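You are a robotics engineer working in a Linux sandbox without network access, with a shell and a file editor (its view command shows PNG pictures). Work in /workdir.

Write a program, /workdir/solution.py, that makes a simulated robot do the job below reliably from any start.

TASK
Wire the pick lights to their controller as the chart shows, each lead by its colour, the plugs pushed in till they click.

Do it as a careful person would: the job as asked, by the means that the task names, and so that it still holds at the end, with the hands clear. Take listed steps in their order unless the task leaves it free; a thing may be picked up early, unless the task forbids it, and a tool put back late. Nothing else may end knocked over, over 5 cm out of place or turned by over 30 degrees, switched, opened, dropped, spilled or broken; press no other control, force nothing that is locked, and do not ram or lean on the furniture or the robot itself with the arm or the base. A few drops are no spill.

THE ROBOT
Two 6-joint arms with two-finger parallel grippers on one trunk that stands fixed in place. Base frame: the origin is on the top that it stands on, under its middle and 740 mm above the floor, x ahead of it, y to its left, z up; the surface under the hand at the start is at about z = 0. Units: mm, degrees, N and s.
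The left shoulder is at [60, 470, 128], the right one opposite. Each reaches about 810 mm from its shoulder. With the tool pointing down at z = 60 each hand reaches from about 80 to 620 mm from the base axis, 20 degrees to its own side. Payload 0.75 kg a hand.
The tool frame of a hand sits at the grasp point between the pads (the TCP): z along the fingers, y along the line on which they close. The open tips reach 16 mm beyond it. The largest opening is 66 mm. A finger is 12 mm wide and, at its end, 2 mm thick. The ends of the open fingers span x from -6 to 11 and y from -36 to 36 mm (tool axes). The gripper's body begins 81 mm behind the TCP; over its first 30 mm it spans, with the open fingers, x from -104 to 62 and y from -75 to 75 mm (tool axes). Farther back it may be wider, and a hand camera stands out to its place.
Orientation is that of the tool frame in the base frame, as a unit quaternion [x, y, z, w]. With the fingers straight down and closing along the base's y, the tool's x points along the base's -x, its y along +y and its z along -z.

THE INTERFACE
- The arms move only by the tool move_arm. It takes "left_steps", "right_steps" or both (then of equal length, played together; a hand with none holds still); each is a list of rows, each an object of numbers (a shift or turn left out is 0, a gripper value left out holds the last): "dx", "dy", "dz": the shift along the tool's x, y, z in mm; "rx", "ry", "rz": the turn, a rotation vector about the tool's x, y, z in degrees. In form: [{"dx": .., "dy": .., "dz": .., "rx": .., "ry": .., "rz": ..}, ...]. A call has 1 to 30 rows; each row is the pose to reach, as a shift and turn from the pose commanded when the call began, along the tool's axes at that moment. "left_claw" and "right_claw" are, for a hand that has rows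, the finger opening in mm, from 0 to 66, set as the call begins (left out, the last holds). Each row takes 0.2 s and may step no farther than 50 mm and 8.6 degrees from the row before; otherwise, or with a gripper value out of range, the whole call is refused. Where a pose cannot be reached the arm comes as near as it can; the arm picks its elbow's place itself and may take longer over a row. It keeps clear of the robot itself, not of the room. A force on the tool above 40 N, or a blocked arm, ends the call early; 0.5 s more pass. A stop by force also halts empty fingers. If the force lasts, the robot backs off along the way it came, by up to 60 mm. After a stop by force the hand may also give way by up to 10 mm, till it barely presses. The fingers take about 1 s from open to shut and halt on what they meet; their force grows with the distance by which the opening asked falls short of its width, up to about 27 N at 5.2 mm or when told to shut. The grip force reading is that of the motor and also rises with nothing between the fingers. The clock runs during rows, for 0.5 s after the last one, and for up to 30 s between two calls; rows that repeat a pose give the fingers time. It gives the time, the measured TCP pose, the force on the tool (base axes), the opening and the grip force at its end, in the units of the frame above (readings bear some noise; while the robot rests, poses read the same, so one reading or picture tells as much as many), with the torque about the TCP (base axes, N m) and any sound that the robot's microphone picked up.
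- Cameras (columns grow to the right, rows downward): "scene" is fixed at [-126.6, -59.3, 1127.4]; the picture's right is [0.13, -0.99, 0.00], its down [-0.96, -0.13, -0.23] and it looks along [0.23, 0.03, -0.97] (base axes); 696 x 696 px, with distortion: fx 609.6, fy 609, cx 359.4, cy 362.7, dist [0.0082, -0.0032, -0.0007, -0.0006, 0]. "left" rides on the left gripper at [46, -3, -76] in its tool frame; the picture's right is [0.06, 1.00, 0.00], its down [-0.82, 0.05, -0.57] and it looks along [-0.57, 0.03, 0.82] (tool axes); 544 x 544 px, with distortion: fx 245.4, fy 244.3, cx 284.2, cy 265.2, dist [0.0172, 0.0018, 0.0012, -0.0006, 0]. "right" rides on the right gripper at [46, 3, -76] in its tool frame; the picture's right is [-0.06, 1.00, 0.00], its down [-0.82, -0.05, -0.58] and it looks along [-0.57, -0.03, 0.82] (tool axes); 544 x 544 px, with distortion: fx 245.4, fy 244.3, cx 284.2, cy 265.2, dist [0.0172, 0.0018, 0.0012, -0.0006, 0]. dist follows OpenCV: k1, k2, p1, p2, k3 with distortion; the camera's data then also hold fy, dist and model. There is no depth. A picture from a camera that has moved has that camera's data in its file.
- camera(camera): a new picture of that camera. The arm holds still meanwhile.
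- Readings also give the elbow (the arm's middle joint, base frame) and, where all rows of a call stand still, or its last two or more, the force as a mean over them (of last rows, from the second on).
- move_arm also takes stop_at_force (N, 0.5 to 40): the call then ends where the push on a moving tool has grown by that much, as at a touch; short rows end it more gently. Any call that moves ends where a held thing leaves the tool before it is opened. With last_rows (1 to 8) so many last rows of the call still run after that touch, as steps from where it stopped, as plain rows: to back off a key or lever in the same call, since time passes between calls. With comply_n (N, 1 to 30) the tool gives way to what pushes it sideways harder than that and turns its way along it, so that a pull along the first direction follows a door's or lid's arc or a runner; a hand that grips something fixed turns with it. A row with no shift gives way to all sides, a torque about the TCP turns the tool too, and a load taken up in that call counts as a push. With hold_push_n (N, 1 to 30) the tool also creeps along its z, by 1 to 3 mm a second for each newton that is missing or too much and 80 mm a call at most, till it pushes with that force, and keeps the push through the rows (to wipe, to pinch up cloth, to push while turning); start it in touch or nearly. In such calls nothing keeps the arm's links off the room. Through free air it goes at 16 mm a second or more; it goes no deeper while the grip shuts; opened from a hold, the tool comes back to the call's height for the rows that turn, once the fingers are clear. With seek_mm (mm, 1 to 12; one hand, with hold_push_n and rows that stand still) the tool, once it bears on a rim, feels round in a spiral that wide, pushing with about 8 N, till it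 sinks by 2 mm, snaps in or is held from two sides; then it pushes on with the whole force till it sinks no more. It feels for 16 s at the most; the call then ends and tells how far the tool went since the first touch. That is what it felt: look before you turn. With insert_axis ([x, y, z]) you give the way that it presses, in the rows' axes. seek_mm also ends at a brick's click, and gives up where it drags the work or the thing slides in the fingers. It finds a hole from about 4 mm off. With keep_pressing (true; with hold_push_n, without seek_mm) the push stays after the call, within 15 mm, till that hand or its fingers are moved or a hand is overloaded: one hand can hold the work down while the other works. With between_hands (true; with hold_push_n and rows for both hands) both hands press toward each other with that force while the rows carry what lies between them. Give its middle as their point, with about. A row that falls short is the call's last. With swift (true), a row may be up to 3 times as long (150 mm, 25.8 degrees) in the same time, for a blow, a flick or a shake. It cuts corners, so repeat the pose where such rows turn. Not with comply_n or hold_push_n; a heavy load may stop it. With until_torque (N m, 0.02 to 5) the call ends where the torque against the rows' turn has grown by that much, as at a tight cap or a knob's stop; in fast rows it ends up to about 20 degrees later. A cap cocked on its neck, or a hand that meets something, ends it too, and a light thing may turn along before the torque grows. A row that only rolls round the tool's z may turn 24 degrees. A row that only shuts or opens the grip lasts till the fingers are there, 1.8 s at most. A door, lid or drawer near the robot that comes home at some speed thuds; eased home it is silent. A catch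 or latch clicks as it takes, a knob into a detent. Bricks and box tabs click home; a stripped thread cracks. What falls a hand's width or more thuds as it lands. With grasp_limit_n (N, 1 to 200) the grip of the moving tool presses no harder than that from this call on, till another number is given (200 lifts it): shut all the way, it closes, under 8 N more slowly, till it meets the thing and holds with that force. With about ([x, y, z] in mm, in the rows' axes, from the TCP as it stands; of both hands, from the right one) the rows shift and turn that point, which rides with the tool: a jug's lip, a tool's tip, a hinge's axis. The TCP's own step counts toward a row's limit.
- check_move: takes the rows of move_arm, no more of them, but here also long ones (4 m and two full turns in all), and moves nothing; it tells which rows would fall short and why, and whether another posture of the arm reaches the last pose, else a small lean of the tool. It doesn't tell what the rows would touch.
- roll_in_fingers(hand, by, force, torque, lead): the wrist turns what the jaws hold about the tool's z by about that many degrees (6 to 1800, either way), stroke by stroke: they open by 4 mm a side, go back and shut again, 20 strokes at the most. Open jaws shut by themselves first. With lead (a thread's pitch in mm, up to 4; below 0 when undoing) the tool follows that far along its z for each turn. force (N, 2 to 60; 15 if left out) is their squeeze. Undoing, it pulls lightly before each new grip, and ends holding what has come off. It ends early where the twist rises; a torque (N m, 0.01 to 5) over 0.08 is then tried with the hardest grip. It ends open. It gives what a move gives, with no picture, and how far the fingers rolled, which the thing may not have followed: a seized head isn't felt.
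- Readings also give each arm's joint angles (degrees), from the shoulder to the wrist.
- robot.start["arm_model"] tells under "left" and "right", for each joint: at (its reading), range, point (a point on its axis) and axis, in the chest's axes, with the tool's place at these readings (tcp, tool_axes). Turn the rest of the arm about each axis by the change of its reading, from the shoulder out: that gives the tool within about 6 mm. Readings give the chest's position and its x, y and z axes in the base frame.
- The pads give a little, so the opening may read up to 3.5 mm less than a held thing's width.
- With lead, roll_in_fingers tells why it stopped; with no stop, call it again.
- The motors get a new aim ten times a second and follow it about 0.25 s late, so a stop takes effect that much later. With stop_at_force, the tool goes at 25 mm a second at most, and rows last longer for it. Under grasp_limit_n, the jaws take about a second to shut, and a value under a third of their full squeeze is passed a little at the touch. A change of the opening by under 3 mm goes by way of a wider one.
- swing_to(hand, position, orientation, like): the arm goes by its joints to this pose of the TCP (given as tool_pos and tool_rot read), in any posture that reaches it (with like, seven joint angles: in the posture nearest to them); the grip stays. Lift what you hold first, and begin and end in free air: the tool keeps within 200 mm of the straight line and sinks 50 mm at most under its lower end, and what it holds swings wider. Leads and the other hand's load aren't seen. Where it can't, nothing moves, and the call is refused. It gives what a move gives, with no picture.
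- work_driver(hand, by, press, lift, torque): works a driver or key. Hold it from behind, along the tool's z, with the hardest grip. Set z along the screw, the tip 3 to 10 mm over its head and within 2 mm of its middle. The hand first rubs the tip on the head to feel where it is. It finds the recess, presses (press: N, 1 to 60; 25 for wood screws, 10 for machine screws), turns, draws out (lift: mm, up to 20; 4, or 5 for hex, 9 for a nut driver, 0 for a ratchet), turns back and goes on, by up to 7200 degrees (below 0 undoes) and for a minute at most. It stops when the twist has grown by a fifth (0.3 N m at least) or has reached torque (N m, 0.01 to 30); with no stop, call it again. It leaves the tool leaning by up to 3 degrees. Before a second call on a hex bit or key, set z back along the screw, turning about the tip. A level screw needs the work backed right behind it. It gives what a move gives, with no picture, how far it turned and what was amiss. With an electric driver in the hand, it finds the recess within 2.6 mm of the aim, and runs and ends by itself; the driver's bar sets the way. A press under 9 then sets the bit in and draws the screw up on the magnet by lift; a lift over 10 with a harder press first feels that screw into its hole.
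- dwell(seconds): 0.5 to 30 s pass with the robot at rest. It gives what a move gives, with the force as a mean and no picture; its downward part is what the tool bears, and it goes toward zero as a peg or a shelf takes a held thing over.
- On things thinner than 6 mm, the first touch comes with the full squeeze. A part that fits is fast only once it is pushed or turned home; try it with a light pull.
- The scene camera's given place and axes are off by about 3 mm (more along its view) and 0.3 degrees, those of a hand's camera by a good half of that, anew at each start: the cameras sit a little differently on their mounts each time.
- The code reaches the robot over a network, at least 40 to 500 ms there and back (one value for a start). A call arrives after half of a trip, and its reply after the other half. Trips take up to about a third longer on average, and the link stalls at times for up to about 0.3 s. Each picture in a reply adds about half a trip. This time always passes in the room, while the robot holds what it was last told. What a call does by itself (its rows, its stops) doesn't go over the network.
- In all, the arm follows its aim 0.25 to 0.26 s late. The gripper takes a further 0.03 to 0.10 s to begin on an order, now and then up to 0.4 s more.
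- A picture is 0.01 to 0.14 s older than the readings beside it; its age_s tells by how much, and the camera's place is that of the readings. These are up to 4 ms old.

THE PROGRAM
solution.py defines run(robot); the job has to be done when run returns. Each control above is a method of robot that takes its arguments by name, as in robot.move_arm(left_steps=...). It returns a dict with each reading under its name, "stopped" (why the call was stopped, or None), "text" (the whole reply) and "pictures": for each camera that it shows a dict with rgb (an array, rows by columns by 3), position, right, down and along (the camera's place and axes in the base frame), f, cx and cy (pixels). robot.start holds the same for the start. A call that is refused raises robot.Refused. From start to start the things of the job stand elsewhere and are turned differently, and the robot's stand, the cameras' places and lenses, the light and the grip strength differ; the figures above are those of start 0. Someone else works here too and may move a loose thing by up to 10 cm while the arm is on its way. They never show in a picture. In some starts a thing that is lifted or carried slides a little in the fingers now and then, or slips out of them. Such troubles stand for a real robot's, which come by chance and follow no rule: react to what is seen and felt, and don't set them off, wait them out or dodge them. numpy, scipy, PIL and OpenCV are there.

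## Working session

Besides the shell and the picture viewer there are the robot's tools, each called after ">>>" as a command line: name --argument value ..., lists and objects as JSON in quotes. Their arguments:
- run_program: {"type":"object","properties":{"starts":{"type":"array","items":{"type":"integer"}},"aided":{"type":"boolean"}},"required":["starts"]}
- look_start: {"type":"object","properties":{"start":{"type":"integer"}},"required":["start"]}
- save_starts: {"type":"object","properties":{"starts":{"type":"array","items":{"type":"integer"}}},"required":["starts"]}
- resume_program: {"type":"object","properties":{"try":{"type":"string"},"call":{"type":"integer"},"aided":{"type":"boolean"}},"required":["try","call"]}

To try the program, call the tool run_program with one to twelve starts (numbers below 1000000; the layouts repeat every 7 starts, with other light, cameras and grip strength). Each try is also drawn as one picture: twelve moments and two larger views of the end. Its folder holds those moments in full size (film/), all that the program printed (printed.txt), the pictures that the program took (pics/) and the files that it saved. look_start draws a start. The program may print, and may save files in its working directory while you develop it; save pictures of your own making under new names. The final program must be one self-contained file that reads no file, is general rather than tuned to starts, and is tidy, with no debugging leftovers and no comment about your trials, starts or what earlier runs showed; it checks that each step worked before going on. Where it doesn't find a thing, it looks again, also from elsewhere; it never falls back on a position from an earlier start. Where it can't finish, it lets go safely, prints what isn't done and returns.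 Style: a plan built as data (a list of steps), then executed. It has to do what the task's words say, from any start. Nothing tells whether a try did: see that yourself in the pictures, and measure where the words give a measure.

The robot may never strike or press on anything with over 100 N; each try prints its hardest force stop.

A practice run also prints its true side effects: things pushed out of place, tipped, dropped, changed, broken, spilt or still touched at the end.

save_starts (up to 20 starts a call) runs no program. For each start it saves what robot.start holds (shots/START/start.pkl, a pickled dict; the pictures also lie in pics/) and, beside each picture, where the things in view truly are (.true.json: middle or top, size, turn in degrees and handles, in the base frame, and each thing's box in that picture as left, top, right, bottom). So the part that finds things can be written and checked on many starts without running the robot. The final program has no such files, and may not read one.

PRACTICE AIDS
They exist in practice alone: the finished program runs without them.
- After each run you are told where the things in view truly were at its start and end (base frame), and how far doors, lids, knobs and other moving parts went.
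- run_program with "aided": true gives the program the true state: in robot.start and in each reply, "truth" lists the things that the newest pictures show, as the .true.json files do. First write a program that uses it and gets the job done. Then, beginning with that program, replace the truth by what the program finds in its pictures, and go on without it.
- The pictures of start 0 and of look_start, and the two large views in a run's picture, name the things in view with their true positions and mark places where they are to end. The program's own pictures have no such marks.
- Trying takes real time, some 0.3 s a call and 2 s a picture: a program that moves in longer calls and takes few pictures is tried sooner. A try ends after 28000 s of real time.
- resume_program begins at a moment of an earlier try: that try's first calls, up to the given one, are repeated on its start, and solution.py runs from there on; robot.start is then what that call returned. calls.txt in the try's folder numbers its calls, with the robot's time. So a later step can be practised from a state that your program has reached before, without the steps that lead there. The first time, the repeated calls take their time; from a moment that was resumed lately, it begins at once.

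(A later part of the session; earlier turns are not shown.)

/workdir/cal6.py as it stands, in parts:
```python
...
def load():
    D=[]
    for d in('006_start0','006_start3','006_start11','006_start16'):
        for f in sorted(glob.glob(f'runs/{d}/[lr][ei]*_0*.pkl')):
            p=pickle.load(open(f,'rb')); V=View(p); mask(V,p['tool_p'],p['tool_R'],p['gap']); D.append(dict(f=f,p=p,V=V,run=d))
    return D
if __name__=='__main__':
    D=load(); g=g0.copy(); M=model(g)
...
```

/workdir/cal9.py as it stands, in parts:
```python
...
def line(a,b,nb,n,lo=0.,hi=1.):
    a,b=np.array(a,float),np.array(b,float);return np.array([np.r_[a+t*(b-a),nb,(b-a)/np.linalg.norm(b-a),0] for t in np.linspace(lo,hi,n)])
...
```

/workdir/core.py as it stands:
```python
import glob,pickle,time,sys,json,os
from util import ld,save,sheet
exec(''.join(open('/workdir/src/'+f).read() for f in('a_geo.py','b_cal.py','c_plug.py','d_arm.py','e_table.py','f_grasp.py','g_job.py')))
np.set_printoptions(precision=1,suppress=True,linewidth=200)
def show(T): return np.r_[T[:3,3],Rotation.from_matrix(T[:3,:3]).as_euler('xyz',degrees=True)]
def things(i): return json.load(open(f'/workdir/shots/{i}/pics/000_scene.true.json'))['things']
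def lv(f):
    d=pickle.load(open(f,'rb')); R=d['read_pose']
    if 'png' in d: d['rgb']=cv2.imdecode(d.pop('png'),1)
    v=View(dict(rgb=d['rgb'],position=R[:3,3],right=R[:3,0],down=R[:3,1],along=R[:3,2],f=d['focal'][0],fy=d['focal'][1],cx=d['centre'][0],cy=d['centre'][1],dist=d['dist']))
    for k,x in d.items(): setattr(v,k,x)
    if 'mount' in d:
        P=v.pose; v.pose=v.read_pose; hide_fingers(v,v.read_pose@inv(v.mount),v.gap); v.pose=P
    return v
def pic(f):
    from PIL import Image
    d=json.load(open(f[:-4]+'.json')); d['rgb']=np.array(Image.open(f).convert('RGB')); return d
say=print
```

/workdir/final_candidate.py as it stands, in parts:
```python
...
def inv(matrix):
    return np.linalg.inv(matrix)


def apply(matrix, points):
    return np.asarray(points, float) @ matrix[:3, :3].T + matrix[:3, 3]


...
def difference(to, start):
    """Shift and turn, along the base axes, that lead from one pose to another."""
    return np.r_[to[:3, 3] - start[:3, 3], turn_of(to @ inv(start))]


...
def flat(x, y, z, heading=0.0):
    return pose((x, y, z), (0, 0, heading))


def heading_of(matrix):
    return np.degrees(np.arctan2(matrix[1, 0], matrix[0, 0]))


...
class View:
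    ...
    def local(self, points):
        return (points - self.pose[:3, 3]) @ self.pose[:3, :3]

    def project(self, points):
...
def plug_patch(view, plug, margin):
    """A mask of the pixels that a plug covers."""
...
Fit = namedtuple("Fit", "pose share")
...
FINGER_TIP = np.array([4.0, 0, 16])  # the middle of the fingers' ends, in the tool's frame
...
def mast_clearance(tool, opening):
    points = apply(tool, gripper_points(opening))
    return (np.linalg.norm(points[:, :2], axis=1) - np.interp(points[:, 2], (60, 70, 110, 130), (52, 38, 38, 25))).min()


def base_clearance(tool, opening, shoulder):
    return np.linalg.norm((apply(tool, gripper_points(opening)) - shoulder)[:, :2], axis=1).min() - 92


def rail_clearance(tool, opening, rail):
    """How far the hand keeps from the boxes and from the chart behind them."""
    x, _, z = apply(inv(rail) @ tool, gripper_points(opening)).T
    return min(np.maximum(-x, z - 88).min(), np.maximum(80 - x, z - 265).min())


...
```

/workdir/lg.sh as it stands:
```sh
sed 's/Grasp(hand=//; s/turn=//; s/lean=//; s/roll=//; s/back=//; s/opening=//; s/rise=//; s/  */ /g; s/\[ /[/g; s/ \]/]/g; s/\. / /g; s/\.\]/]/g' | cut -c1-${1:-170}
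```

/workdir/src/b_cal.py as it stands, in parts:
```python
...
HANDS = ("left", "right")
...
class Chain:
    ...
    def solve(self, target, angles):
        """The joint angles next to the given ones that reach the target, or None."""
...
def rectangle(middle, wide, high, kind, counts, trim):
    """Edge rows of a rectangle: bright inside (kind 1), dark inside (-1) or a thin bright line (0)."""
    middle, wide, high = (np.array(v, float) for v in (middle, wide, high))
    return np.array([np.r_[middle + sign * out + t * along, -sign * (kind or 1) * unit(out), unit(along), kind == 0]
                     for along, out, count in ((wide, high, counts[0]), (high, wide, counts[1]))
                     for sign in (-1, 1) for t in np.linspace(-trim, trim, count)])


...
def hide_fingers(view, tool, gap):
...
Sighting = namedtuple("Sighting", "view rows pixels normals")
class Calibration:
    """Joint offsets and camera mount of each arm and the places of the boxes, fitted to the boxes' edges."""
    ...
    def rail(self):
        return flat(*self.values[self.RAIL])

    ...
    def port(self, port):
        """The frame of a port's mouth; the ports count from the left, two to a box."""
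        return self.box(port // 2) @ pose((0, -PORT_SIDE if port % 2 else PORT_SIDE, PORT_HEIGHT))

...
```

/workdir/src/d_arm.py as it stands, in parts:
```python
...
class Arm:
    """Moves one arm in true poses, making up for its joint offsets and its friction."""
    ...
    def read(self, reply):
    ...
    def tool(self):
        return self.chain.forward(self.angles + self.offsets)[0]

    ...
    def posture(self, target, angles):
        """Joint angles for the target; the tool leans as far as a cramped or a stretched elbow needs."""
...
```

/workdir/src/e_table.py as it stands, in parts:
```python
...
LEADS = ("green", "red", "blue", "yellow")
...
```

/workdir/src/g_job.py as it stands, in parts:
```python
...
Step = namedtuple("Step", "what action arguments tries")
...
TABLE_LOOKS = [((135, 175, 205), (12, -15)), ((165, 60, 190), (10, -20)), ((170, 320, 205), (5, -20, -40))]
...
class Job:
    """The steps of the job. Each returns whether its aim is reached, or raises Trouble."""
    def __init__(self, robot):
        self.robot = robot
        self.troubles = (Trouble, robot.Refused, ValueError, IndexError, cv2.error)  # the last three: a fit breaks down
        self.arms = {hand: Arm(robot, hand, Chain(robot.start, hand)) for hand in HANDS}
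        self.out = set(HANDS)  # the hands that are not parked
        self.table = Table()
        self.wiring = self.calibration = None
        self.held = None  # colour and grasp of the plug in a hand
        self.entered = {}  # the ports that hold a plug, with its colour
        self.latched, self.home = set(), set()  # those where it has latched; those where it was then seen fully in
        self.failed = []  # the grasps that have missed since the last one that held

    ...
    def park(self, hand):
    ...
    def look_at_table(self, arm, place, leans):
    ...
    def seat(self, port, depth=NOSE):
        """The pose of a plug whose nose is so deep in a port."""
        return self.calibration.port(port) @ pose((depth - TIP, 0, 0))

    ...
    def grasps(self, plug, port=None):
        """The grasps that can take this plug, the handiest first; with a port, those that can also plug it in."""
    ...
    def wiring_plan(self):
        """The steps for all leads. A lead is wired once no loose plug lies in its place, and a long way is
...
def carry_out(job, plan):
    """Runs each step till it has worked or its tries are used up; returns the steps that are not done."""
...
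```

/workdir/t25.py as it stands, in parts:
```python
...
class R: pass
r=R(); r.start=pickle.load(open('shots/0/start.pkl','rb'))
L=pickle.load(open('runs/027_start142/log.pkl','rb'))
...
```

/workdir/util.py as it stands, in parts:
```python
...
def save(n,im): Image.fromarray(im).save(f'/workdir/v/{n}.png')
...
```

View /workdir/v/s.png

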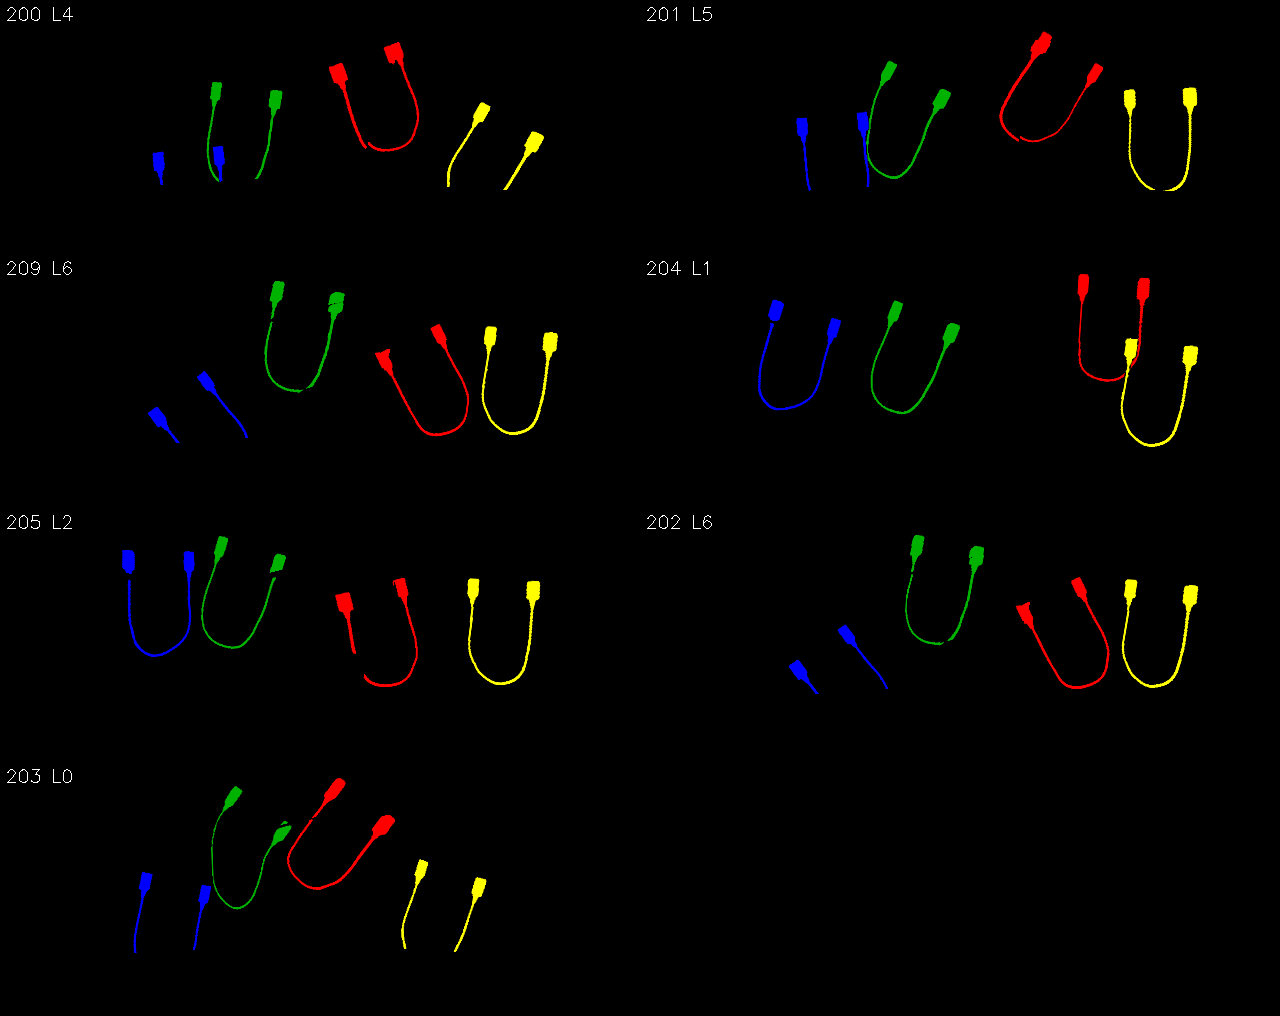

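```bash
cd /workdir; cat > osim.py <<'EOF'
"""offline planner test: planar cables, ideal arms"""
import os; os.environ['OMP_NUM_THREADS']='1'; os.environ['OPENBLAS_NUM_THREADS']='1'
import core; from core import *
import copy
cv2.setNumThreads(1)
LINES=[]
def say(*a): LINES.append(' '.join(map(str,a)))
for n in('note','keep','keepmap','limit','summary'): setattr(core,n,lambda *a:None)
core.say=say; core.print=say
START=pickle.load(open('shots/0/start.pkl','rb'))
L=np.r_[24,np.full(18,16.6),24]; N=len(L)
class Cable:
    def __init__(s,mid,h):
        t=np.cumsum(L)-L/2; arc=141.; a=(L.sum()-arc)/2
        s.q=np.r_[mid+45*np.array([-np.sin(h),np.cos(h)]),h+np.pi+np.pi*np.clip((t-a)/arc,0,1)]
        s.pin=[None,None]; s.port=[None,None]; s.lift=[0,0]
    def pts(s,q=None):
        q=s.q if q is None else q
        return q[:2]+np.vstack([[0,0],np.cumsum(L[:,None]*np.c_[np.cos(q[2:]),np.sin(q[2:])],0)])
    def plug(s,e):
        p=s.pts()[-e]; return flat(p[0],p[1],34 if s.port[e] is not None else 6.5+s.lift[e],np.degrees(s.q[-1] if e else s.q[2]-np.pi))
    def twist(s,first):  # turning of the cable beyond that of a plain U, given wrapped headings
        hs=[heading_of(s.plug(e)) for e in(0,1)]
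        return round((np.degrees(s.q[-1]-s.q[2])-(hs[1]-hs[0])-(180 if first==0 else -180))/360)
    def relax(s,n=8):
        p0=s.pts(); mu=np.r_[4,np.ones(N-1),4]*1.0
        for e in(0,1):
            if s.pin[e] is not None: mu[slice(-5,None) if e else slice(0,5)]=0.05
        D=np.c_[np.zeros((N-1,2)),np.diff(np.eye(N),axis=0)]; K=17000/16.6
        for it in range(n):
            q=s.q; p=s.pts(); J=np.zeros((N+1,2,N+2)); J[:,0,0]=J[:,1,1]=1
            tri=np.tri(N+1,N,-1); J[:,0,2:]=tri*(-L*np.sin(q[2:])); J[:,1,2:]=tri*(L*np.cos(q[2:]))
            d=p-p0; w=mu/(np.linalg.norm(d,axis=1)+(3,1,.3,.1)[min(it,3)]); r=d.copy()
            for e in(0,1):
                if s.pin[e] is not None: w[-e]=300; r[-e]=p[-e]-s.pin[e][:2]
            H=np.einsum('i,ija,ijb->ab',w,J,J)+K*D.T@D; g=np.einsum('i,ija,ij->a',w,J,r)+K*D.T@(D@q)
            for c,R in(((0,0),55),((60,470),80),((60,-470),80)):
                v=p-c; dist=np.linalg.norm(v,axis=1)
                for i in np.flatnonzero(dist<R): j=v[i]/dist[i]@J[i]; H+=30*np.outer(j,j); g+=30*j*(dist[i]-R)
            for i in np.flatnonzero(p[:,0]>232): j=J[i,0]; H+=30*np.outer(j,j); g+=30*j*(p[i,0]-232)
            for e in(0,1):
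                if s.pin[e] is not None:
                    k=-1 if e else 2; a=q[k]-(0 if e else np.pi)-s.pin[e][2]; H[k,k]+=1e6; g[k]+=1e6*((a+np.pi)%(2*np.pi)-np.pi)
            dq=-np.linalg.solve(H+np.diag(np.r_[0,0,np.full(N,300.)]),g); s.q=q+dq/max(1,np.abs(dq[2:]).max()/0.25)
NOM=dict(red=(150,-120),green=(150,100),blue=(90,210),yellow=(90,-240))
def layout(rng):
    W={}
    for c in LEADS:
        while 1:
            k=Cable(NOM[c]+rng.uniform(-1,1,2)*(80,110),np.radians(rng.uniform(-40,40))); p=k.pts()
            nose=np.array([apply(k.plug(e),(x,0,0))[:2] for e in(0,1) for x in(27,10,-10)])
            if nose[:,0].max()>236 or np.linalg.norm(np.r_[p,nose],axis=1).min()<57 or min(np.linalg.norm(np.r_[p,nose]-(60,y),axis=1).min() for y in(470,-470))<85: continue
            if all(np.linalg.norm(nose[:,None]-o.pts(),axis=2).min()>14 and np.linalg.norm(p[:,None]-o.nose,axis=2).min()>14 and np.linalg.norm(nose[:,None]-o.nose,axis=2).min()>22 for o in W.values()): break
        k.nose=nose; W[c]=k
    return W
class Rob:
    start=START
    class Refused(Exception): pass
BASE={h:lv(next(f for f in sorted(glob.glob('runs/029_start200/v*.pkl')) if pickle.load(open(f,'rb')).get('hand')==h)) for h in HANDS}
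def trial(seed,drop=0.,W=None):
    rng=np.random.default_rng(seed); LINES.clear(); W=W or layout(rng); job=Job(Rob()); S=dict(held=None,min=dict(mast=99,base=99,rail=99),tension=0,shots=[],picks=0)
    job.wiring={c:(2*i+1,2*i+2) for i,c in enumerate(LEADS)}
    job.calibration=Calibration({h:a.chain for h,a in job.arms.items()},np.array([[278,274],[278,114],[278,-56],[278,-226],[278,-386.]]))
    job.calibration.add=lambda *a,**k:True; job.calibration.sightings=[Sighting(0,0,0,0)]
    def let(arm):
        k,e,_=S['held']; S['held']=None; k.lift[e]=0
        if k.port[e] is None: k.pin[e]=None; k.relax(); k.relax()
    def send(arm,commands,claw):
        if claw is not None:
            if claw>15 and S['held'] and arm.gap<15.5: let(arm)
            if claw==0:
                tip=apply(arm.tool,FINGER_TIP)
                d,c,e=min((np.linalg.norm((apply(k.plug(e),(-8,0,0))-tip)[:2]),c,e) for c,k in W.items() for e in(0,1))
                arm.gap=15 if d<15 else 0
                if d<15: S['held']=W[c],e,inv(arm.tool)@W[c].plug(e); S['picks']+=1; S['shots'].append({c:k.pts() for c,k in W.items()})
            else: arm.gap=claw
        for q in commands:
            a0=arm.angles
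            for t in((.5,1) if np.abs(q-a0).max()>.01 else()):
                arm.angles=a0+(q-a0)*t; T=arm.tool; m=S['min']
                for n,v in(('mast',mast_clearance(T,arm.gap)),('base',base_clearance(T,arm.gap,arm.chain.points[0]) if T[2,3]<190 else 99),('rail',rail_clearance(T,arm.gap,job.calibration.rail()))):
                    if v<m[n]:
                        m[n]=v
                        if v<-2: say('CLEAR',n,round(v),arm.hand,show(T))
                if S['held'] and arm.gap==15:
                    k,e,ih=S['held']; P=T@ih
                    if k.port[e] is None:
                        k.pin[e]=np.r_[P[:2,3],np.radians(heading_of(P))]; k.lift[e]=P[2,3]-6.5; k.relax()
                        if k.port[1-e] is not None: S['tension']=max(S['tension'],np.linalg.norm(k.pin[0][:2]-k.pin[1][:2]))
                        if P[2,3]>40 and rng.random()<drop: say('DROP',show(P)); let(arm); arm.gap=0
    def press(arm,target,line,force):
        if force>0 and S['held']:
            k,e,_=S['held']; port=min(range(10),key=lambda p:np.linalg.norm(job.calibration.port(p)[:3,3]-line[:3,3]))
            send(arm,[arm.posture(job.seat(port)@inv(S['held'][2]),arm.angles)],None); k.port[e]=port; arm.clicked=True
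    def look(arm):
        v=copy.copy(BASE[arm.hand]); v.tool=arm.tool; v.pose=v.tool@v.mount; v.masks={}; hide_fingers(v,v.tool,arm.gap)
        for c,k in W.items():
            m=np.zeros(v.gray.shape,np.uint8); p=np.c_[k.pts()[1:-1],np.full(N-1,3)]
            for a,b in zip(p,p[1:]):
                z=v.local(np.array([a,b]))[:,2]
                if z.min()>20: cv2.line(m,*map(tuple,v.project(np.array([a,b])).round().astype(int).tolist()),1,max(1,int(4.5*245/z.mean())))
            for e in(0,1): m|=plug_patch(v,k.plug(e),-0.5)
            v.masks[c]=m.astype(np.float32)
        return v
    def fit(views,colour,guess,spread):
        P=min((W[colour].plug(e) for e in(0,1)),key=lambda P:np.linalg.norm(P[:3,3]-guess[:3,3]))
        d=difference(P,guess)
        if S['held'] and np.linalg.norm(d[:3])<15: return Fit(guess,.8)
        return Fit(P,.8) if np.linalg.norm(d[:3])<15 and np.linalg.norm(d[3:])<35 else Fit(guess,.1)
    Arm.send,Arm.press,Arm.look,core.fit_plug=send,press,look,fit; core.JOINT_LAG=np.zeros(6)
    for h in HANDS: job.park(h)
    for h in HANDS[::-1]: job.look_at_table(job.arms[h],*TABLE_LOOKS[0])
    undone=carry_out(job,job.wiring_plan()); undone+=carry_out(job,[Step('park',job.park,(h,),3) for h in HANDS])
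    ok=all(sorted(p if p is not None else -1 for p in k.port)==list(job.wiring[c]) for c,k in W.items())
    tw={c:k.twist(int(k.port[0]>k.port[1])) for c,k in W.items() if None not in k.port}; tw={c:t for c,t in tw.items() if t}
    S['shots'].append({c:k.pts() for c,k in W.items()})
    os.makedirs('os',exist_ok=True); open(f'os/{seed}.txt','w').write('\n'.join(LINES)); pickle.dump(S['shots'],open(f'os/{seed}.pkl','wb'))
    tr=[l[9:70] for l in LINES if l.startswith('TROUBLE')]
    print(seed,'ok' if ok else 'FAIL','picks',S['picks'],'span %.0f'%S['tension'],*(['TWIST',tw] if tw else[]),*['CLEAR %s %.0f'%x for x in S['min'].items() if x[1]<-2],*(['troubles',len(tr),set(tr)] if tr else[]),flush=True)
def draw(seeds,last=16):
    rows=[]
    for seed in seeds:
        ims=[]
        for i,sh in enumerate(pickle.load(open(f'os/{seed}.pkl','rb'))[:last]):
            im=np.full((150,300,3),30,np.uint8); px=lambda p:np.round(np.c_[150-p[:,1]/3,95-p[:,0]/3]).astype(np.int32)
            cv2.circle(im,(150,95),17,(120,120,120),-1); cv2.line(im,(0,16),(300,16),(120,120,120)); cv2.rectangle(im,(0,0),(299,149),(70,70,70))
            for c,p in sh.items():
                col=dict(green=(0,200,0),red=(255,60,60),blue=(80,120,255),yellow=(255,255,0))[c]; q=px(p); cv2.polylines(im,[q],0,col,1,16)
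                cv2.circle(im,tuple(q[0].tolist()),3,col,-1); cv2.circle(im,tuple(q[-1].tolist()),3,col,1)
            cv2.putText(im,f'{seed}:{i}',(2,145),0,0.4,(255,255,255)); ims.append(im)
        while len(ims)%5: ims.append(ims[0]*0)
        rows+=[np.hstack(ims[i:i+5]) for i in range(0,len(ims),5)]
    save('s',np.vstack(rows))
if __name__=='__main__':
    if sys.argv[1]=='draw': draw(sys.argv[2:],int(os.environ.get('LAST',20)))
    else:
        for seed in eval(sys.argv[1]):
            t=time.time(); trial(seed,float(os.environ.get('DROP',0)))
EOF
time python3 osim.py "[0,1]"; python3 osim.py draw 0 1
```

```text
0 ok picks 12 span 285 CLEAR base -5 CLEAR rail -39
1 ok picks 13 span 291 CLEAR base -5 CLEAR rail -39
real	0m54.424s
user	0m53.955s
sys	0m0.448s
```

View /workdir/v/s.png

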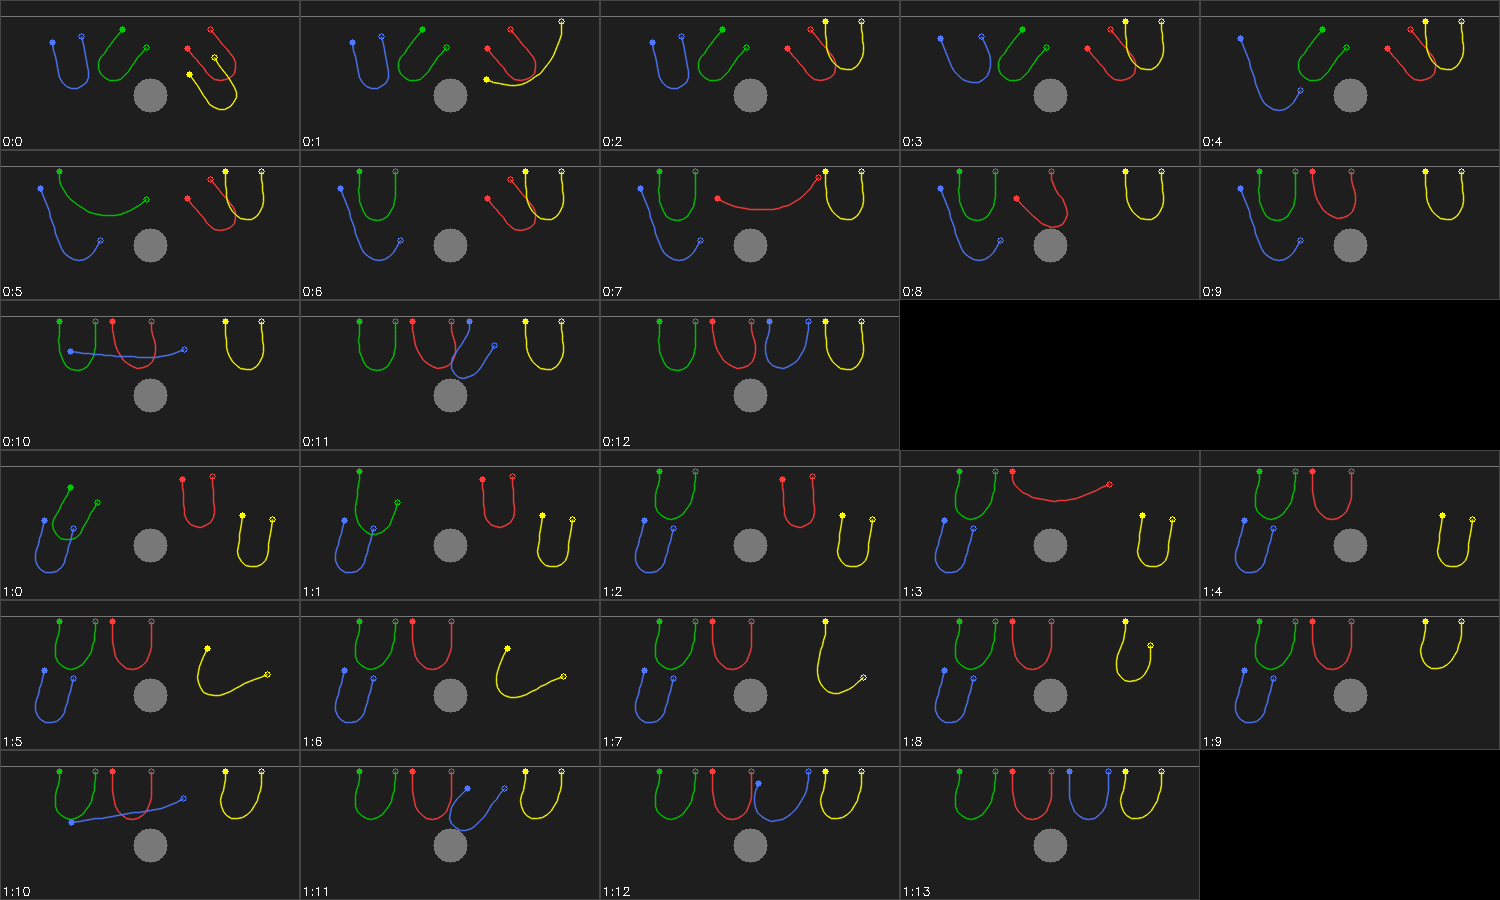

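```bash
cd /workdir; grep -n "CLEAR\|STEP" os/0.txt | head -12; sed -i "s/    for h in HANDS\[::-1\]: job.look_at_table/    S['min']=dict(mast=99,base=99,rail=99); LINES.clear()\n&/" osim.py; (python3 osim.py "range(0,80,2)" > o0.txt 2>&1 & python3 osim.py "range(1,80,2)" > o1.txt 2>&1 & wait); cat o0.txt o1.txt | sort -n
```

```text
1:CLEAR rail -35 left [384.6 466.3 245.8 179.8  -0.6 179.6]
2:CLEAR rail -37 left [372.3 463.1 243.7 179.8  -0.6 179.6]
3:CLEAR rail -39 left [360.1 459.6 242.  179.8  -0.5 179.7]
12:STEP make room for the yellow lead
21:STEP plug in both ends of the yellow lead
32:CLEAR base -5 right [ 173.9 -334.    46.3 -177.6   13.1 -179.4]
50:STEP make room for the green lead
83:STEP plug in both ends of the green lead
111:STEP make room for the red lead
116:STEP plug in both ends of the red lead
156:STEP make room for the blue lead
159:STEP plug in both ends of the blue lead
Still running in the background as job /tmp/bash_jobs.1000/bee49161b4cd (pid 16440).
```

```bash
cd /workdir; cat o0.txt o1.txt | sort -n | sed 's/ CLEAR base -[345]\b//' > o.txt; grep -c " ok " o.txt; awk '{print $4}' o.txt | sort -n | uniq -c | tr '\n' ';'; echo; awk '{print $6}' o.txt | sort -n | tail -5 | tr '\n' ' '; echo; grep "FAIL\|TWIST\|CLEAR\|troubles\|Error" o.txt | cut -c1-260
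```

```text
72
      4 10;     11 11;     18 12;     14 13;     15 14;      7 15;      6 16;      1 17;      3 29;      1 30;
300 303 313 327 332 
0 ok picks 12 span 285 CLEAR rail -13
1 ok picks 13 span 291 CLEAR rail -13
2 ok picks 12 span 303 CLEAR rail -13
3 ok picks 16 span 266 TWIST {'red': 2} CLEAR rail -13 troubles 11 {"rouble('the red plug is no longer where it was seen')"}
4 ok picks 13 span 271 CLEAR rail -13
5 ok picks 14 span 159 CLEAR rail -13
6 ok picks 15 span 247 CLEAR rail -13
7 ok picks 11 span 260 CLEAR rail -13
8 ok picks 14 span 209 CLEAR rail -13
9 ok picks 12 span 270 CLEAR rail -13
10 ok picks 11 span 276 CLEAR base -10 CLEAR rail -13
11 ok picks 12 span 277 CLEAR rail -13
12 ok picks 13 span 211 CLEAR rail -13
13 ok picks 13 span 156 CLEAR mast -2 CLEAR rail -13
14 ok picks 13 span 232 CLEAR base -10 CLEAR rail -13
15 ok picks 11 span 243 CLEAR rail -13
16 FAIL picks 11 span 289 CLEAR rail -13 troubles 19 {"rouble('no hand can take the yellow plug')"}
17 ok picks 14 span 289 CLEAR base -10 CLEAR rail -13
18 ok picks 10 span 276 CLEAR rail -13
19 ok picks 12 span 260 CLEAR rail -13
20 ok picks 12 span 300 CLEAR rail -13
21 FAIL picks 29 span 213 CLEAR rail -13
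22 ok picks 12 span 296 CLEAR rail -13
23 FAIL picks 29 span 257 CLEAR rail -14
24 ok picks 10 span 263 CLEAR rail -13
25 ok picks 12 span 277 CLEAR rail -13
26 FAIL picks 29 span 289 CLEAR rail -14
27 ok picks 16 span 266 CLEAR base -10 CLEAR rail -13
28 ok picks 16 span 251 CLEAR rail -13
29 ok picks 14 span 275 CLEAR rail -13
30 ok picks 13 span 280 CLEAR rail -13
31 ok picks 17 span 202 CLEAR rail -13
32 ok picks 14 span 275 CLEAR rail -13
33 ok picks 10 span 273 CLEAR rail -13
34 ok picks 11 span 286 CLEAR rail -13
35 ok picks 16 span 199 CLEAR rail -13
36 ok picks 13 span 223 CLEAR rail -13
37 ok picks 16 span 212 TWIST {'red': 1} CLEAR rail -13
38 ok picks 11 span 291 CLEAR rail -13
39 ok picks 12 span 298 CLEAR rail -13
40 FAIL picks 30 span 230 CLEAR rail -14
41 ok picks 11 span 247 CLEAR base -10 CLEAR rail -13
42 ok picks 11 span 292 CLEAR rail -13
43 ok picks 14 span 215 CLEAR base -10 CLEAR rail -13
44 ok picks 14 span 245 CLEAR rail -13
45 ok picks 15 span 264 CLEAR rail -13
46 ok picks 14 span 200 CLEAR rail -13
47 ok picks 12 span 268 CLEAR rail -13
48 ok picks 12 span 259 CLEAR rail -13
49 ok picks 12 span 332 CLEAR mast -5 CLEAR rail -13
50 ok picks 12 span 256 CLEAR rail -13
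51 ok picks 11 span 300 CLEAR rail -13
52 ok picks 15 span 327 CLEAR mast -18 CLEAR rail -16
53 ok picks 11 span 272 CLEAR rail -13
54 ok picks 15 span 265 CLEAR rail -13
55 ok picks 14 span 161 CLEAR rail -13
56 ok picks 15 span 281 CLEAR rail -13
57 ok picks 14 span 277 CLEAR base -10 CLEAR rail -13
58 ok picks 14 span 198 CLEAR rail -13
59 ok picks 13 span 283 CLEAR rail -13
60 ok picks 13 span 220 CLEAR rail -13
61 ok picks 15 span 286 CLEAR rail -13
62 ok picks 13 span 278 CLEAR mast -24 CLEAR rail -13
63 ok picks 14 span 210 CLEAR base -10 CLEAR rail -13
64 ok picks 12 span 190 CLEAR rail -13
65 FAIL picks 13 span 163 CLEAR rail -13 troubles 19 {"rouble('no hand can take the green plug')"}
66 ok picks 14 span 245 CLEAR rail -13
67 ok picks 12 span 250 CLEAR base -10 CLEAR rail -13
68 ok picks 13 span 299 CLEAR rail -13
69 ok picks 10 span 296 CLEAR rail -13
70 FAIL picks 16 span 214 CLEAR rail -14 troubles 18 {'rouble("the blue plug is out of this hand\'s reach")'}
71 ok picks 13 span 286 CLEAR rail -13
72 ok picks 13 span 252 CLEAR rail -13
73 ok picks 14 span 300 TWIST {'red': 1} CLEAR rail -13
74 ok picks 12 span 226 CLEAR rail -13
75 ok picks 14 span 247 CLEAR base -10 CLEAR rail -13
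76 FAIL picks 12 span 212 CLEAR rail -16 troubles 17 {"rouble('no loose blue plug is in sight')", "rouble('the blue plug is no longer where it was seen')"}
77 ok picks 15 span 227 CLEAR rail -13
78 ok picks 12 span 227 CLEAR rail -13
79 ok picks 11 span 313 CLEAR rail -13
```

```bash
cd /workdir; grep -h "CLEAR rail -1[3-9]" os/0.txt os/52.txt os/76.txt os/21.txt | head -5; grep -h "CLEAR base -10" os/10.txt os/14.txt | head -3;  grep -h -B6 "CLEAR mast" os/62.txt os/52.txt os/49.txt | grep "CLEAR mast\|pick\|lay" | sh lg.sh | awk '/CLEAR/{l=$0;next}{if(l)print l;l="";print}END{print l}'; for s in 21 23 26 40; do echo == $s; grep "  pick \|lay down\|STEP plug" os/$s.txt | sh lg.sh 100 | tail -8; done; LAST=10 python3 osim.py draw 16 65 70
```

```text
CLEAR rail -13 left [ 232.9  311.6  167.7  180.     5.6 -180. ]
CLEAR rail -15 left [ 183.3  338.3  208.3  180.   -33.3 -180. ]
CLEAR rail -16 left [ 210.  375.  215. -180.  -20. -180.]
CLEAR rail -15 left [ 183.3  338.3  208.3  180.   -33.3 -180. ]
CLEAR rail -16 left [ 210.  375.  215. -180.  -20. -180.]
CLEAR base -10 right [ 171.  -334.    49.5 -174.2   20.5 -177.8]
CLEAR base -10 right [ 171.  -334.    49.5 -174.2   20.5 -177.8]
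 pick red [93.5 -39 6.5 0 0 30] 'left', 180, 15, 0, 5, 30, 1)
CLEAR mast -24 left [88.3 -42.1 50.3 165 5.5 -31.3]
 pick red [-34 -85.5 6.5 0 0 -170] 'right', 180, 25, 0, 5, 30, 1)
 lay down [140 -20 6.5 0 0 -60]
CLEAR mast -18 right [17.5 -78.6 72 180 25 -165.4]
 pick red [105.5 -34.5 6.5 0 0 30] 'right', 0, -5, 0, 5, 30, 1)
CLEAR mast -5 right [96 -40.4 31 -180 -5 -145.3]
== 21
 pick red [144.5 -67.5 6.5 0 0 40] 'right', 0, 15, 0, 5, 30, 1)
 lay down [140 -80 6.5 0 0 0]
 pick red [144.5 -67.5 6.5 0 0 40] 'right', 0, 15, 0, 5, 30, 1)
 lay down [140 -80 6.5 0 0 0]
 pick red [144.5 -67.5 6.5 0 0 40] 'right', 0, 15, 0, 5, 30, 1)
 lay down [140 -80 6.5 0 0 0]
 pick red [144.5 -70.5 6.5 0 0 30] 'right', 0, 15, 0, 5, 30, 1)
 lay down [140 -80 6.5 0 0 0]
== 23
 pick red [149 201 6.5 0 0 -10] 'left', 0, 15, 0, 5, 30, 1)
 lay down [150 200 6.5 0 0 0]
 pick red [149 201 6.5 0 0 -10] 'left', 0, 15, 0, 5, 30, 1)
 lay down [150 200 6.5 0 0 0]
 pick red [152 201 6.5 0 0 -10] 'left', 0, 15, 0, 5, 30, 1)
 lay down [150 200 6.5 0 0 0]
 pick red [152 201 6.5 0 0 -10] 'left', 0, 15, 0, 5, 30, 1)
 lay down [150 200 6.5 0 0 0]
== 26
 pick red [150.5 198 6.5 0 0 -20] 'left', 0, 15, 0, 5, 30, 1)
 lay down [150 200 6.5 0 0 0]
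 pick red [149 199.5 6.5 0 0 -20] 'left', 0, 15, 0, 5, 30, 1)
 lay down [150 200 6.5 0 0 0]
 pick red [149 199.5 6.5 0 0 -20] 'left', 0, 15, 0, 5, 30, 1)
 lay down [150 200 6.5 0 0 0]
 pick red [149 199.5 6.5 0 0 -20] 'left', 0, 15, 0, 5, 30, 1)
 lay down [150 200 6.5 0 0 0]
== 40
 pick red [140 199.5 6.5 0 0 -10] 'left', 0, 15, 0, 5, 30, 1)
 lay down [140 200 6.5 0 0 0]
 pick red [140 201 6.5 0 0 -10] 'left', 0, 15, 0, 5, 30, 1)
 lay down [140 200 6.5 0 0 0]
 pick red [141.5 201 6.5 0 0 -10] 'left', 0, 15, 0, 5, 30, 1)
 lay down [140 200 6.5 0 0 0]
 pick red [141.5 201 6.5 0 0 -10] 'left', 0, 15, 0, 5, 30, 1)
 lay down [140 200 6.5 0 0 0]
```

View /workdir/v/s.png

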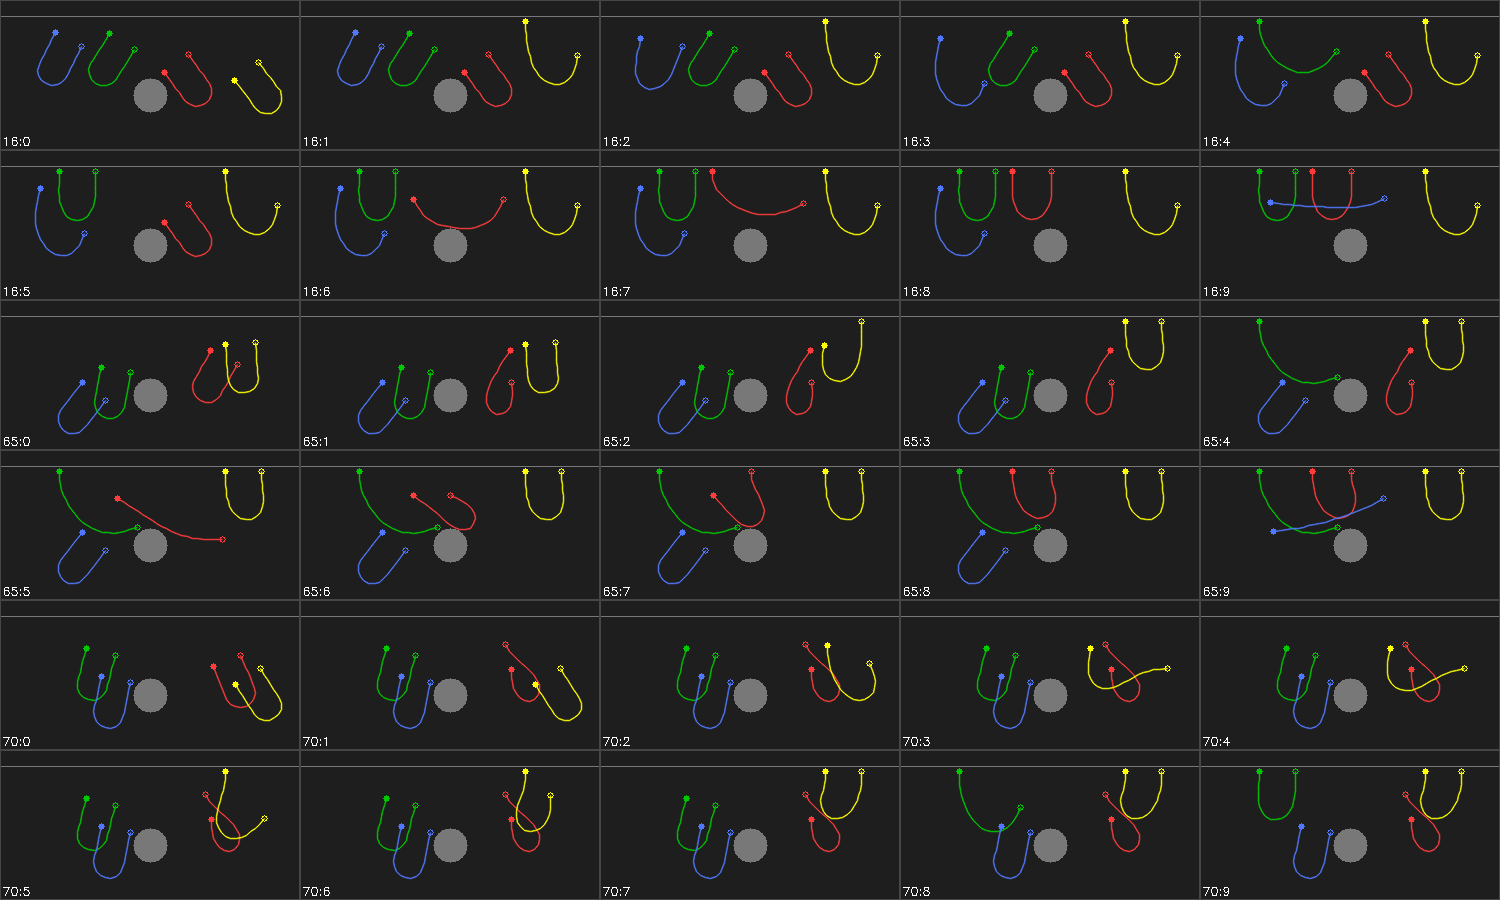

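```bash
cd /workdir; cat >> osim.py <<'EOF'
EOF
python3 - <<'EOF'
import re
s=open('/workdir/osim.py').read()
s=s.replace("""        ims=[]
        for i,sh in enumerate(pickle.load(open(f'os/{seed}.pkl','rb'))[:last]):
""","""        ims=[]; seed,first,n=(seed.split(':')+['0',last])[:3] if seed.count(':')!=1 else seed.split(':')+[5]
        for i,sh in list(enumerate(pickle.load(open(f'os/{seed}.pkl','rb'))))[int(first):int(first)+int(n)]:
""")
open('/workdir/osim.py','w').write(s)
EOF
for s in 21 23 76 3 37 73; do echo == $s; grep "  pick \|STEP [pm]" os/$s.txt | awk '/STEP/{printf "\n%s %s%s:",$2,$6,$7;next}{printf " %s",$2}' | grep -v ":$" | tr '\n' '|' | cut -c1-330; echo; done; python3 osim.py draw 21:0:10 23:0:10 76:7 37:0:10
```

```text
== 21
|make bluelead: red|plug ofthe: blue blue blue|plug ofthe: green green|plug ofthe: yellow yellow yellow|plug ofthe: red red red red red red red red red red red red red red red red red red red red|

== 23
|plug ofthe: yellow yellow|plug ofthe: green green|plug ofthe: red red red red red red red red red red red red red red|make bluelead: red|plug ofthe: blue blue blue blue red red red red red red|

== 76
|plug ofthe: green green|plug ofthe: red red red|plug ofthe: yellow yellow yellow yellow|plug ofthe: blue blue blue blue blue blue blue blue|

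== 3
|make yellowlead: red|plug ofthe: yellow yellow yellow|plug ofthe: green green|plug ofthe: red red red red red red red red red red red red red red|plug ofthe: blue blue blue blue red red red|

== 37
|make bluelead: red|plug ofthe: blue blue blue blue|plug ofthe: green green|plug ofthe: red red red red|plug ofthe: yellow yellow yellow yellow yellow|

== 73
|make yellowlead: red|plug ofthe: yellow yellow yellow|plug ofthe: green green|plug ofthe: red red red|plug ofthe: blue blue blue blue blue|
```

View /workdir/v/s.png

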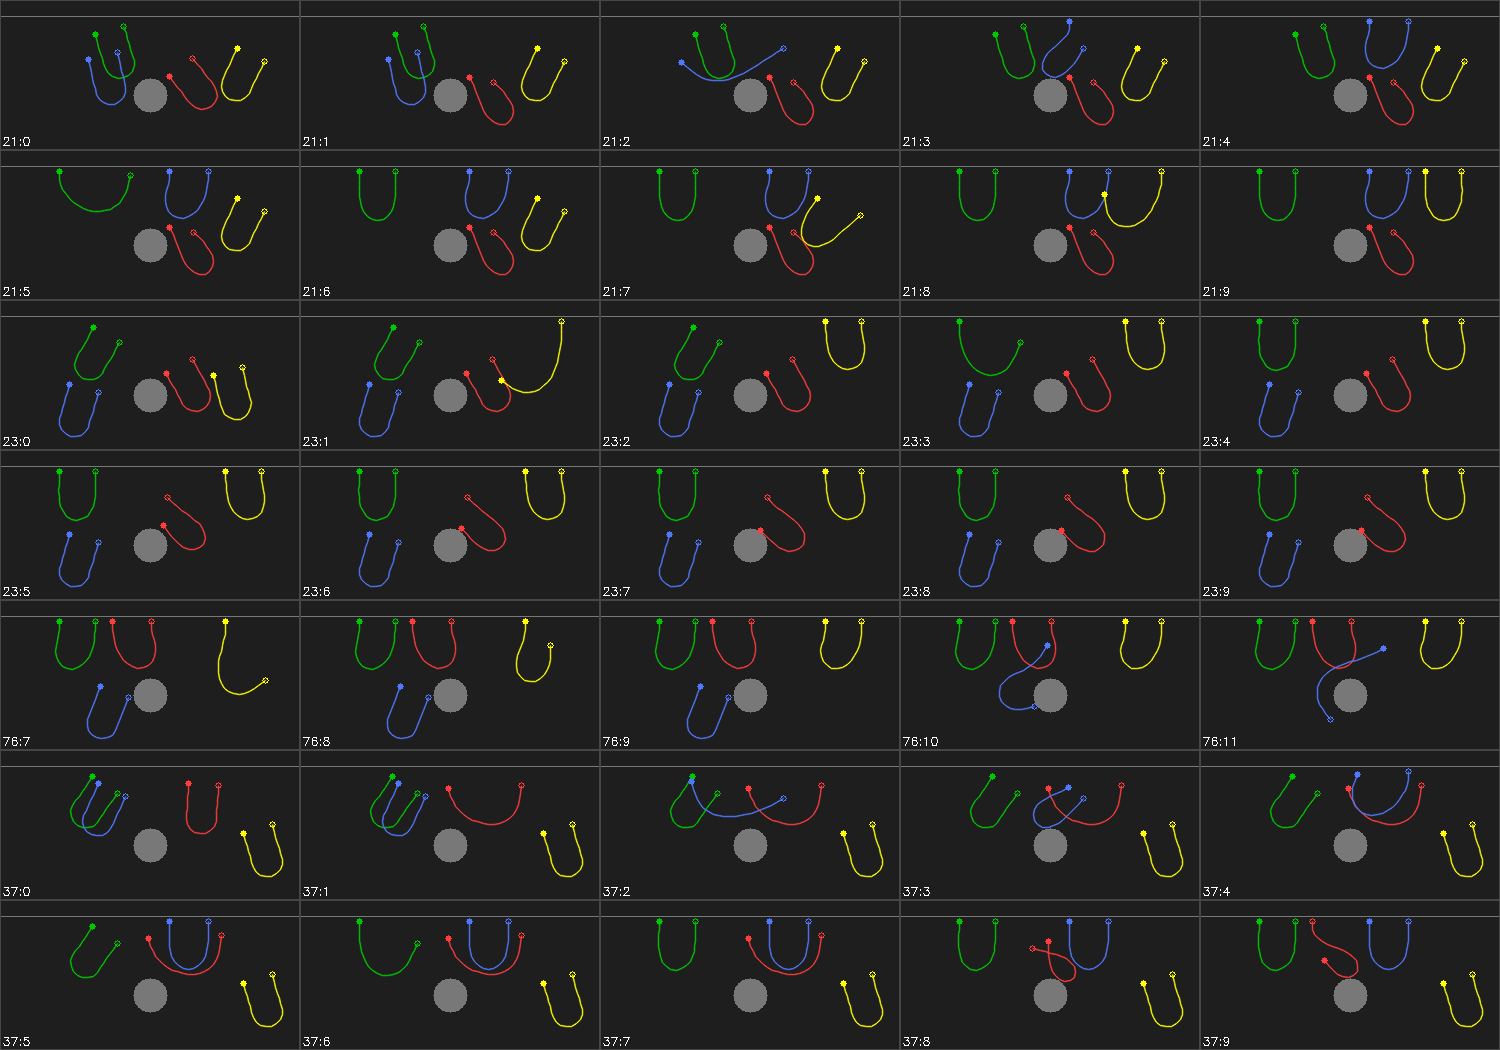

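```bash
cd /workdir; cat > t26.py <<'EOF'
from osim import *
job=Job(Rob()); job.calibration=Calibration({h:a.chain for h,a in job.arms.items()},np.array([[278,274],[278,114],[278,-56],[278,-226],[278,-386.]]))
for h in eval(sys.argv[1]):
    print('heading',h,'  y from 400 to -400 step 20; F firm, h handy, r rolled, . none')
    for x in range(200,-61,-20):
        row=''
        for y in range(400,-401,-20):
            if np.hypot(x,y)<55: row+='O'; continue
            if 140<abs(y)<260 and abs(y)%40: row+=' '; continue
            b='.'
            for g in job.grasps(flat(x,y,6.5,h)):
                if g.firm: b='F'; break
                b='h' if abs(g.roll)<=10 or b=='h' else 'r'
            row+=b
        print('%4d'%x,row)
EOF
(python3 t26.py "[35,110]" > o0.txt & python3 t26.py "[0,70]" > o1.txt & wait); paste o1.txt o0.txt | sed 's/ y from[^\t]*//g'
```

```text
heading 0  	heading 35  
 200 rFFFFFFFF F FFFFFFFFFFFFFFFFF F FFFFFFFFr	 200 ..FFFFFFF F FFFFFFFFFFFFFFFFF F FFFFFF...
 180 ..rFFFFFF F FFFFFFFFFFFFFFFFF F FFFFFFr..	 180 .rFFFFFFF F FFFFFFFFFFFFFFFFF F FFFFFF...
 160 ..rrFFFFF F FFFFFFFFFFFFFFFFF F FFFFFhrr.	 160 .rrFFFFFF F FFFFFFFFFFFFFFFFF F FFFFFr...
 140 ..rrFFFFF F FFFFFFFFFFFFFFFFF F FFFFFhrr.	 140 .rrFFFFFF F FFFFFFFFFFFFFFFFF F FFFFFrr..
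 120 ..rrhFFFF F FFFFFFFhhhFFFFFFF F FFFFhrr..	 120 ..rrFFFFF F FFFFFFFFFFFFFFFFF F FFFFFrrr.
 100 ...rrFFFF F FFFFFFhhhhhFFFFFF F FFFFhrr..	 100 ..rrFFFFF F FFFFFhhhhhhFFFFFF F FFFFhhr..
  80 ...rFFFFF F FFFFFhhhhhhhFFFFF F FFFFFrr..	  80 ..rrFFFFF F FFFFhhhhhhhFFFFFF F FFFFhhr..
  60 ...rFFFFF F FFFFhhr...rhhFFFF F FFFFFr...	  60 ..rFFFFFF F FFFFhhr...rrFFFFF F FFFFhr...
  40 ..rrFFFFF F FFFFh..OOO..hFFFF F FFFFFrr..	  40 ..rFFFFFF F FFFFhr.OOO.rhFFFF F FFFFhrr..
  20 ..rrFFFFF F FFFFr.OOOOO.rFFFF F FFFFFrr..	  20 ..rhFFFFF F FFFhh.OOOOO.FFFFF F FFFFhrr..
   0 .rrFFFFFF F FFFFr.OOOOO.rFFFF F FFFFFFrr.	   0 .rhhFFFFF F FFFhh.OOOOO.FFFFF F FFFFFrr..
 -20 rrFFFFFFF F FFFFr.OOOOO.rFFFF F FFFFFFFhr	 -20 .rhFFFFFF F FFFhr.OOOOOrFFFFF F FFFFFFrr.
 -40 rrFFFFFFF F FFFFFF.OOO.FFFFFF F FFFFFFFhh	 -40 rhhFFFFFF F FFFFrr.OOO.rFFFFF F FFFFFFFrr
 -60 rFFFFFFFF F FFFFFFFrrrFFFFFFF F FFFFFFFFh	 -60 hFFFFFFFF F FFFFFrr..rhrFFFFF F FFFFFFFFr
heading 70  	heading 110  
 200 ...FFFFFF F FFFFFFFFFFFFFFFFF F FFFFFF...	 200 ..rhhhhhh h hhhhhhhhhhhhhhhhh h hhhhhh...
 180 ..FFFFFFF F FFFFFFFFFFFFFFFFF F FFFFFhr..	 180 .rrrhhhhh h hhhFFFFFFFFFFFFFF F FFFFhhh..
 160 ..FFFFFFF F FFFFFFFFFFFFFFFFF F FFFFhrr..	 160 ..rhhhhhh h hhhFFFFFFFFFFFFFF F FFFFhh...
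 140 .rFFFFFFF F FFFFFFFFFFFFFFFFF F FFFFhh...	 140 ..hhhhhhh h hhhFFFFFFFFFFFFFF F FFFFhh...
 120 .rhFFFFFF F FFFFFFFFFFFFFFFFF F FFFFhh...	 120 ..hhFFFFh h hhhFFFFFFFFFFFFFF F FFFFhhr..
 100 ..hhFFFFF F FFFFFFhhFFFFFFFFF F FFFhhh...	 100 ..rhhhhhh h hhhFFFFFFFFFFFFFF F FFFFhhr..
  80 ..rhFFFFF F FFFFFhhhrrhFFFFFF F FFFhhr...	  80 ..rhhhhhh h hhhFFFFrFFFFFFFFF F FFFFhhr..
  60 ..rhFFFFF F FFFhhhr...rFFFFFF F FFFhhrr..	  60 ..rhhhhhh h hhhFhrr...FFFFFFF F FFFhhrr..
  40 ..rhFFFFF F FFFhhr.OOO.FFFFFF F FFFFhhr..	  40 ..rhhhhhh h hhhhh..OOO.hFFFFF F FFFhhr...
  20 ..rhFFFFF F FFhhh.OOOOO.FFFFF F FFFFhhr..	  20 ..hhhhhhh h hhhFh.OOOOOrhFFFF F FFFhhh...
   0 .rhhhFFFF F FFhhr.OOOOOrrFFFF F FFFFhhr..	   0 .rhhhhhhh h hhhhr.OOOOOrhFFFF F FFFFhhr..
 -20 rrhhhhFFF F FFhFh.OOOOOrrFFFF F FFFFFhrr.	 -20 .rhhhhhhh h hhhhr.OOOOO.FFFFF F FFFFhhhr.
 -40 hhhhhhhhF F FFFhh..OOO.rFFFFF F FFFFFhhrr	 -40 rrhhhhhhh h hhhhrr.OOO.FFFFFF F FFFFFhhhr
 -60 hhhhhhhhh h hhhFhrr...FFFFFFF F FFFFFFhhr	 -60 rhhhhhhhh h hhhhhhr...rFFFFFF F FFFFFFhhh
```

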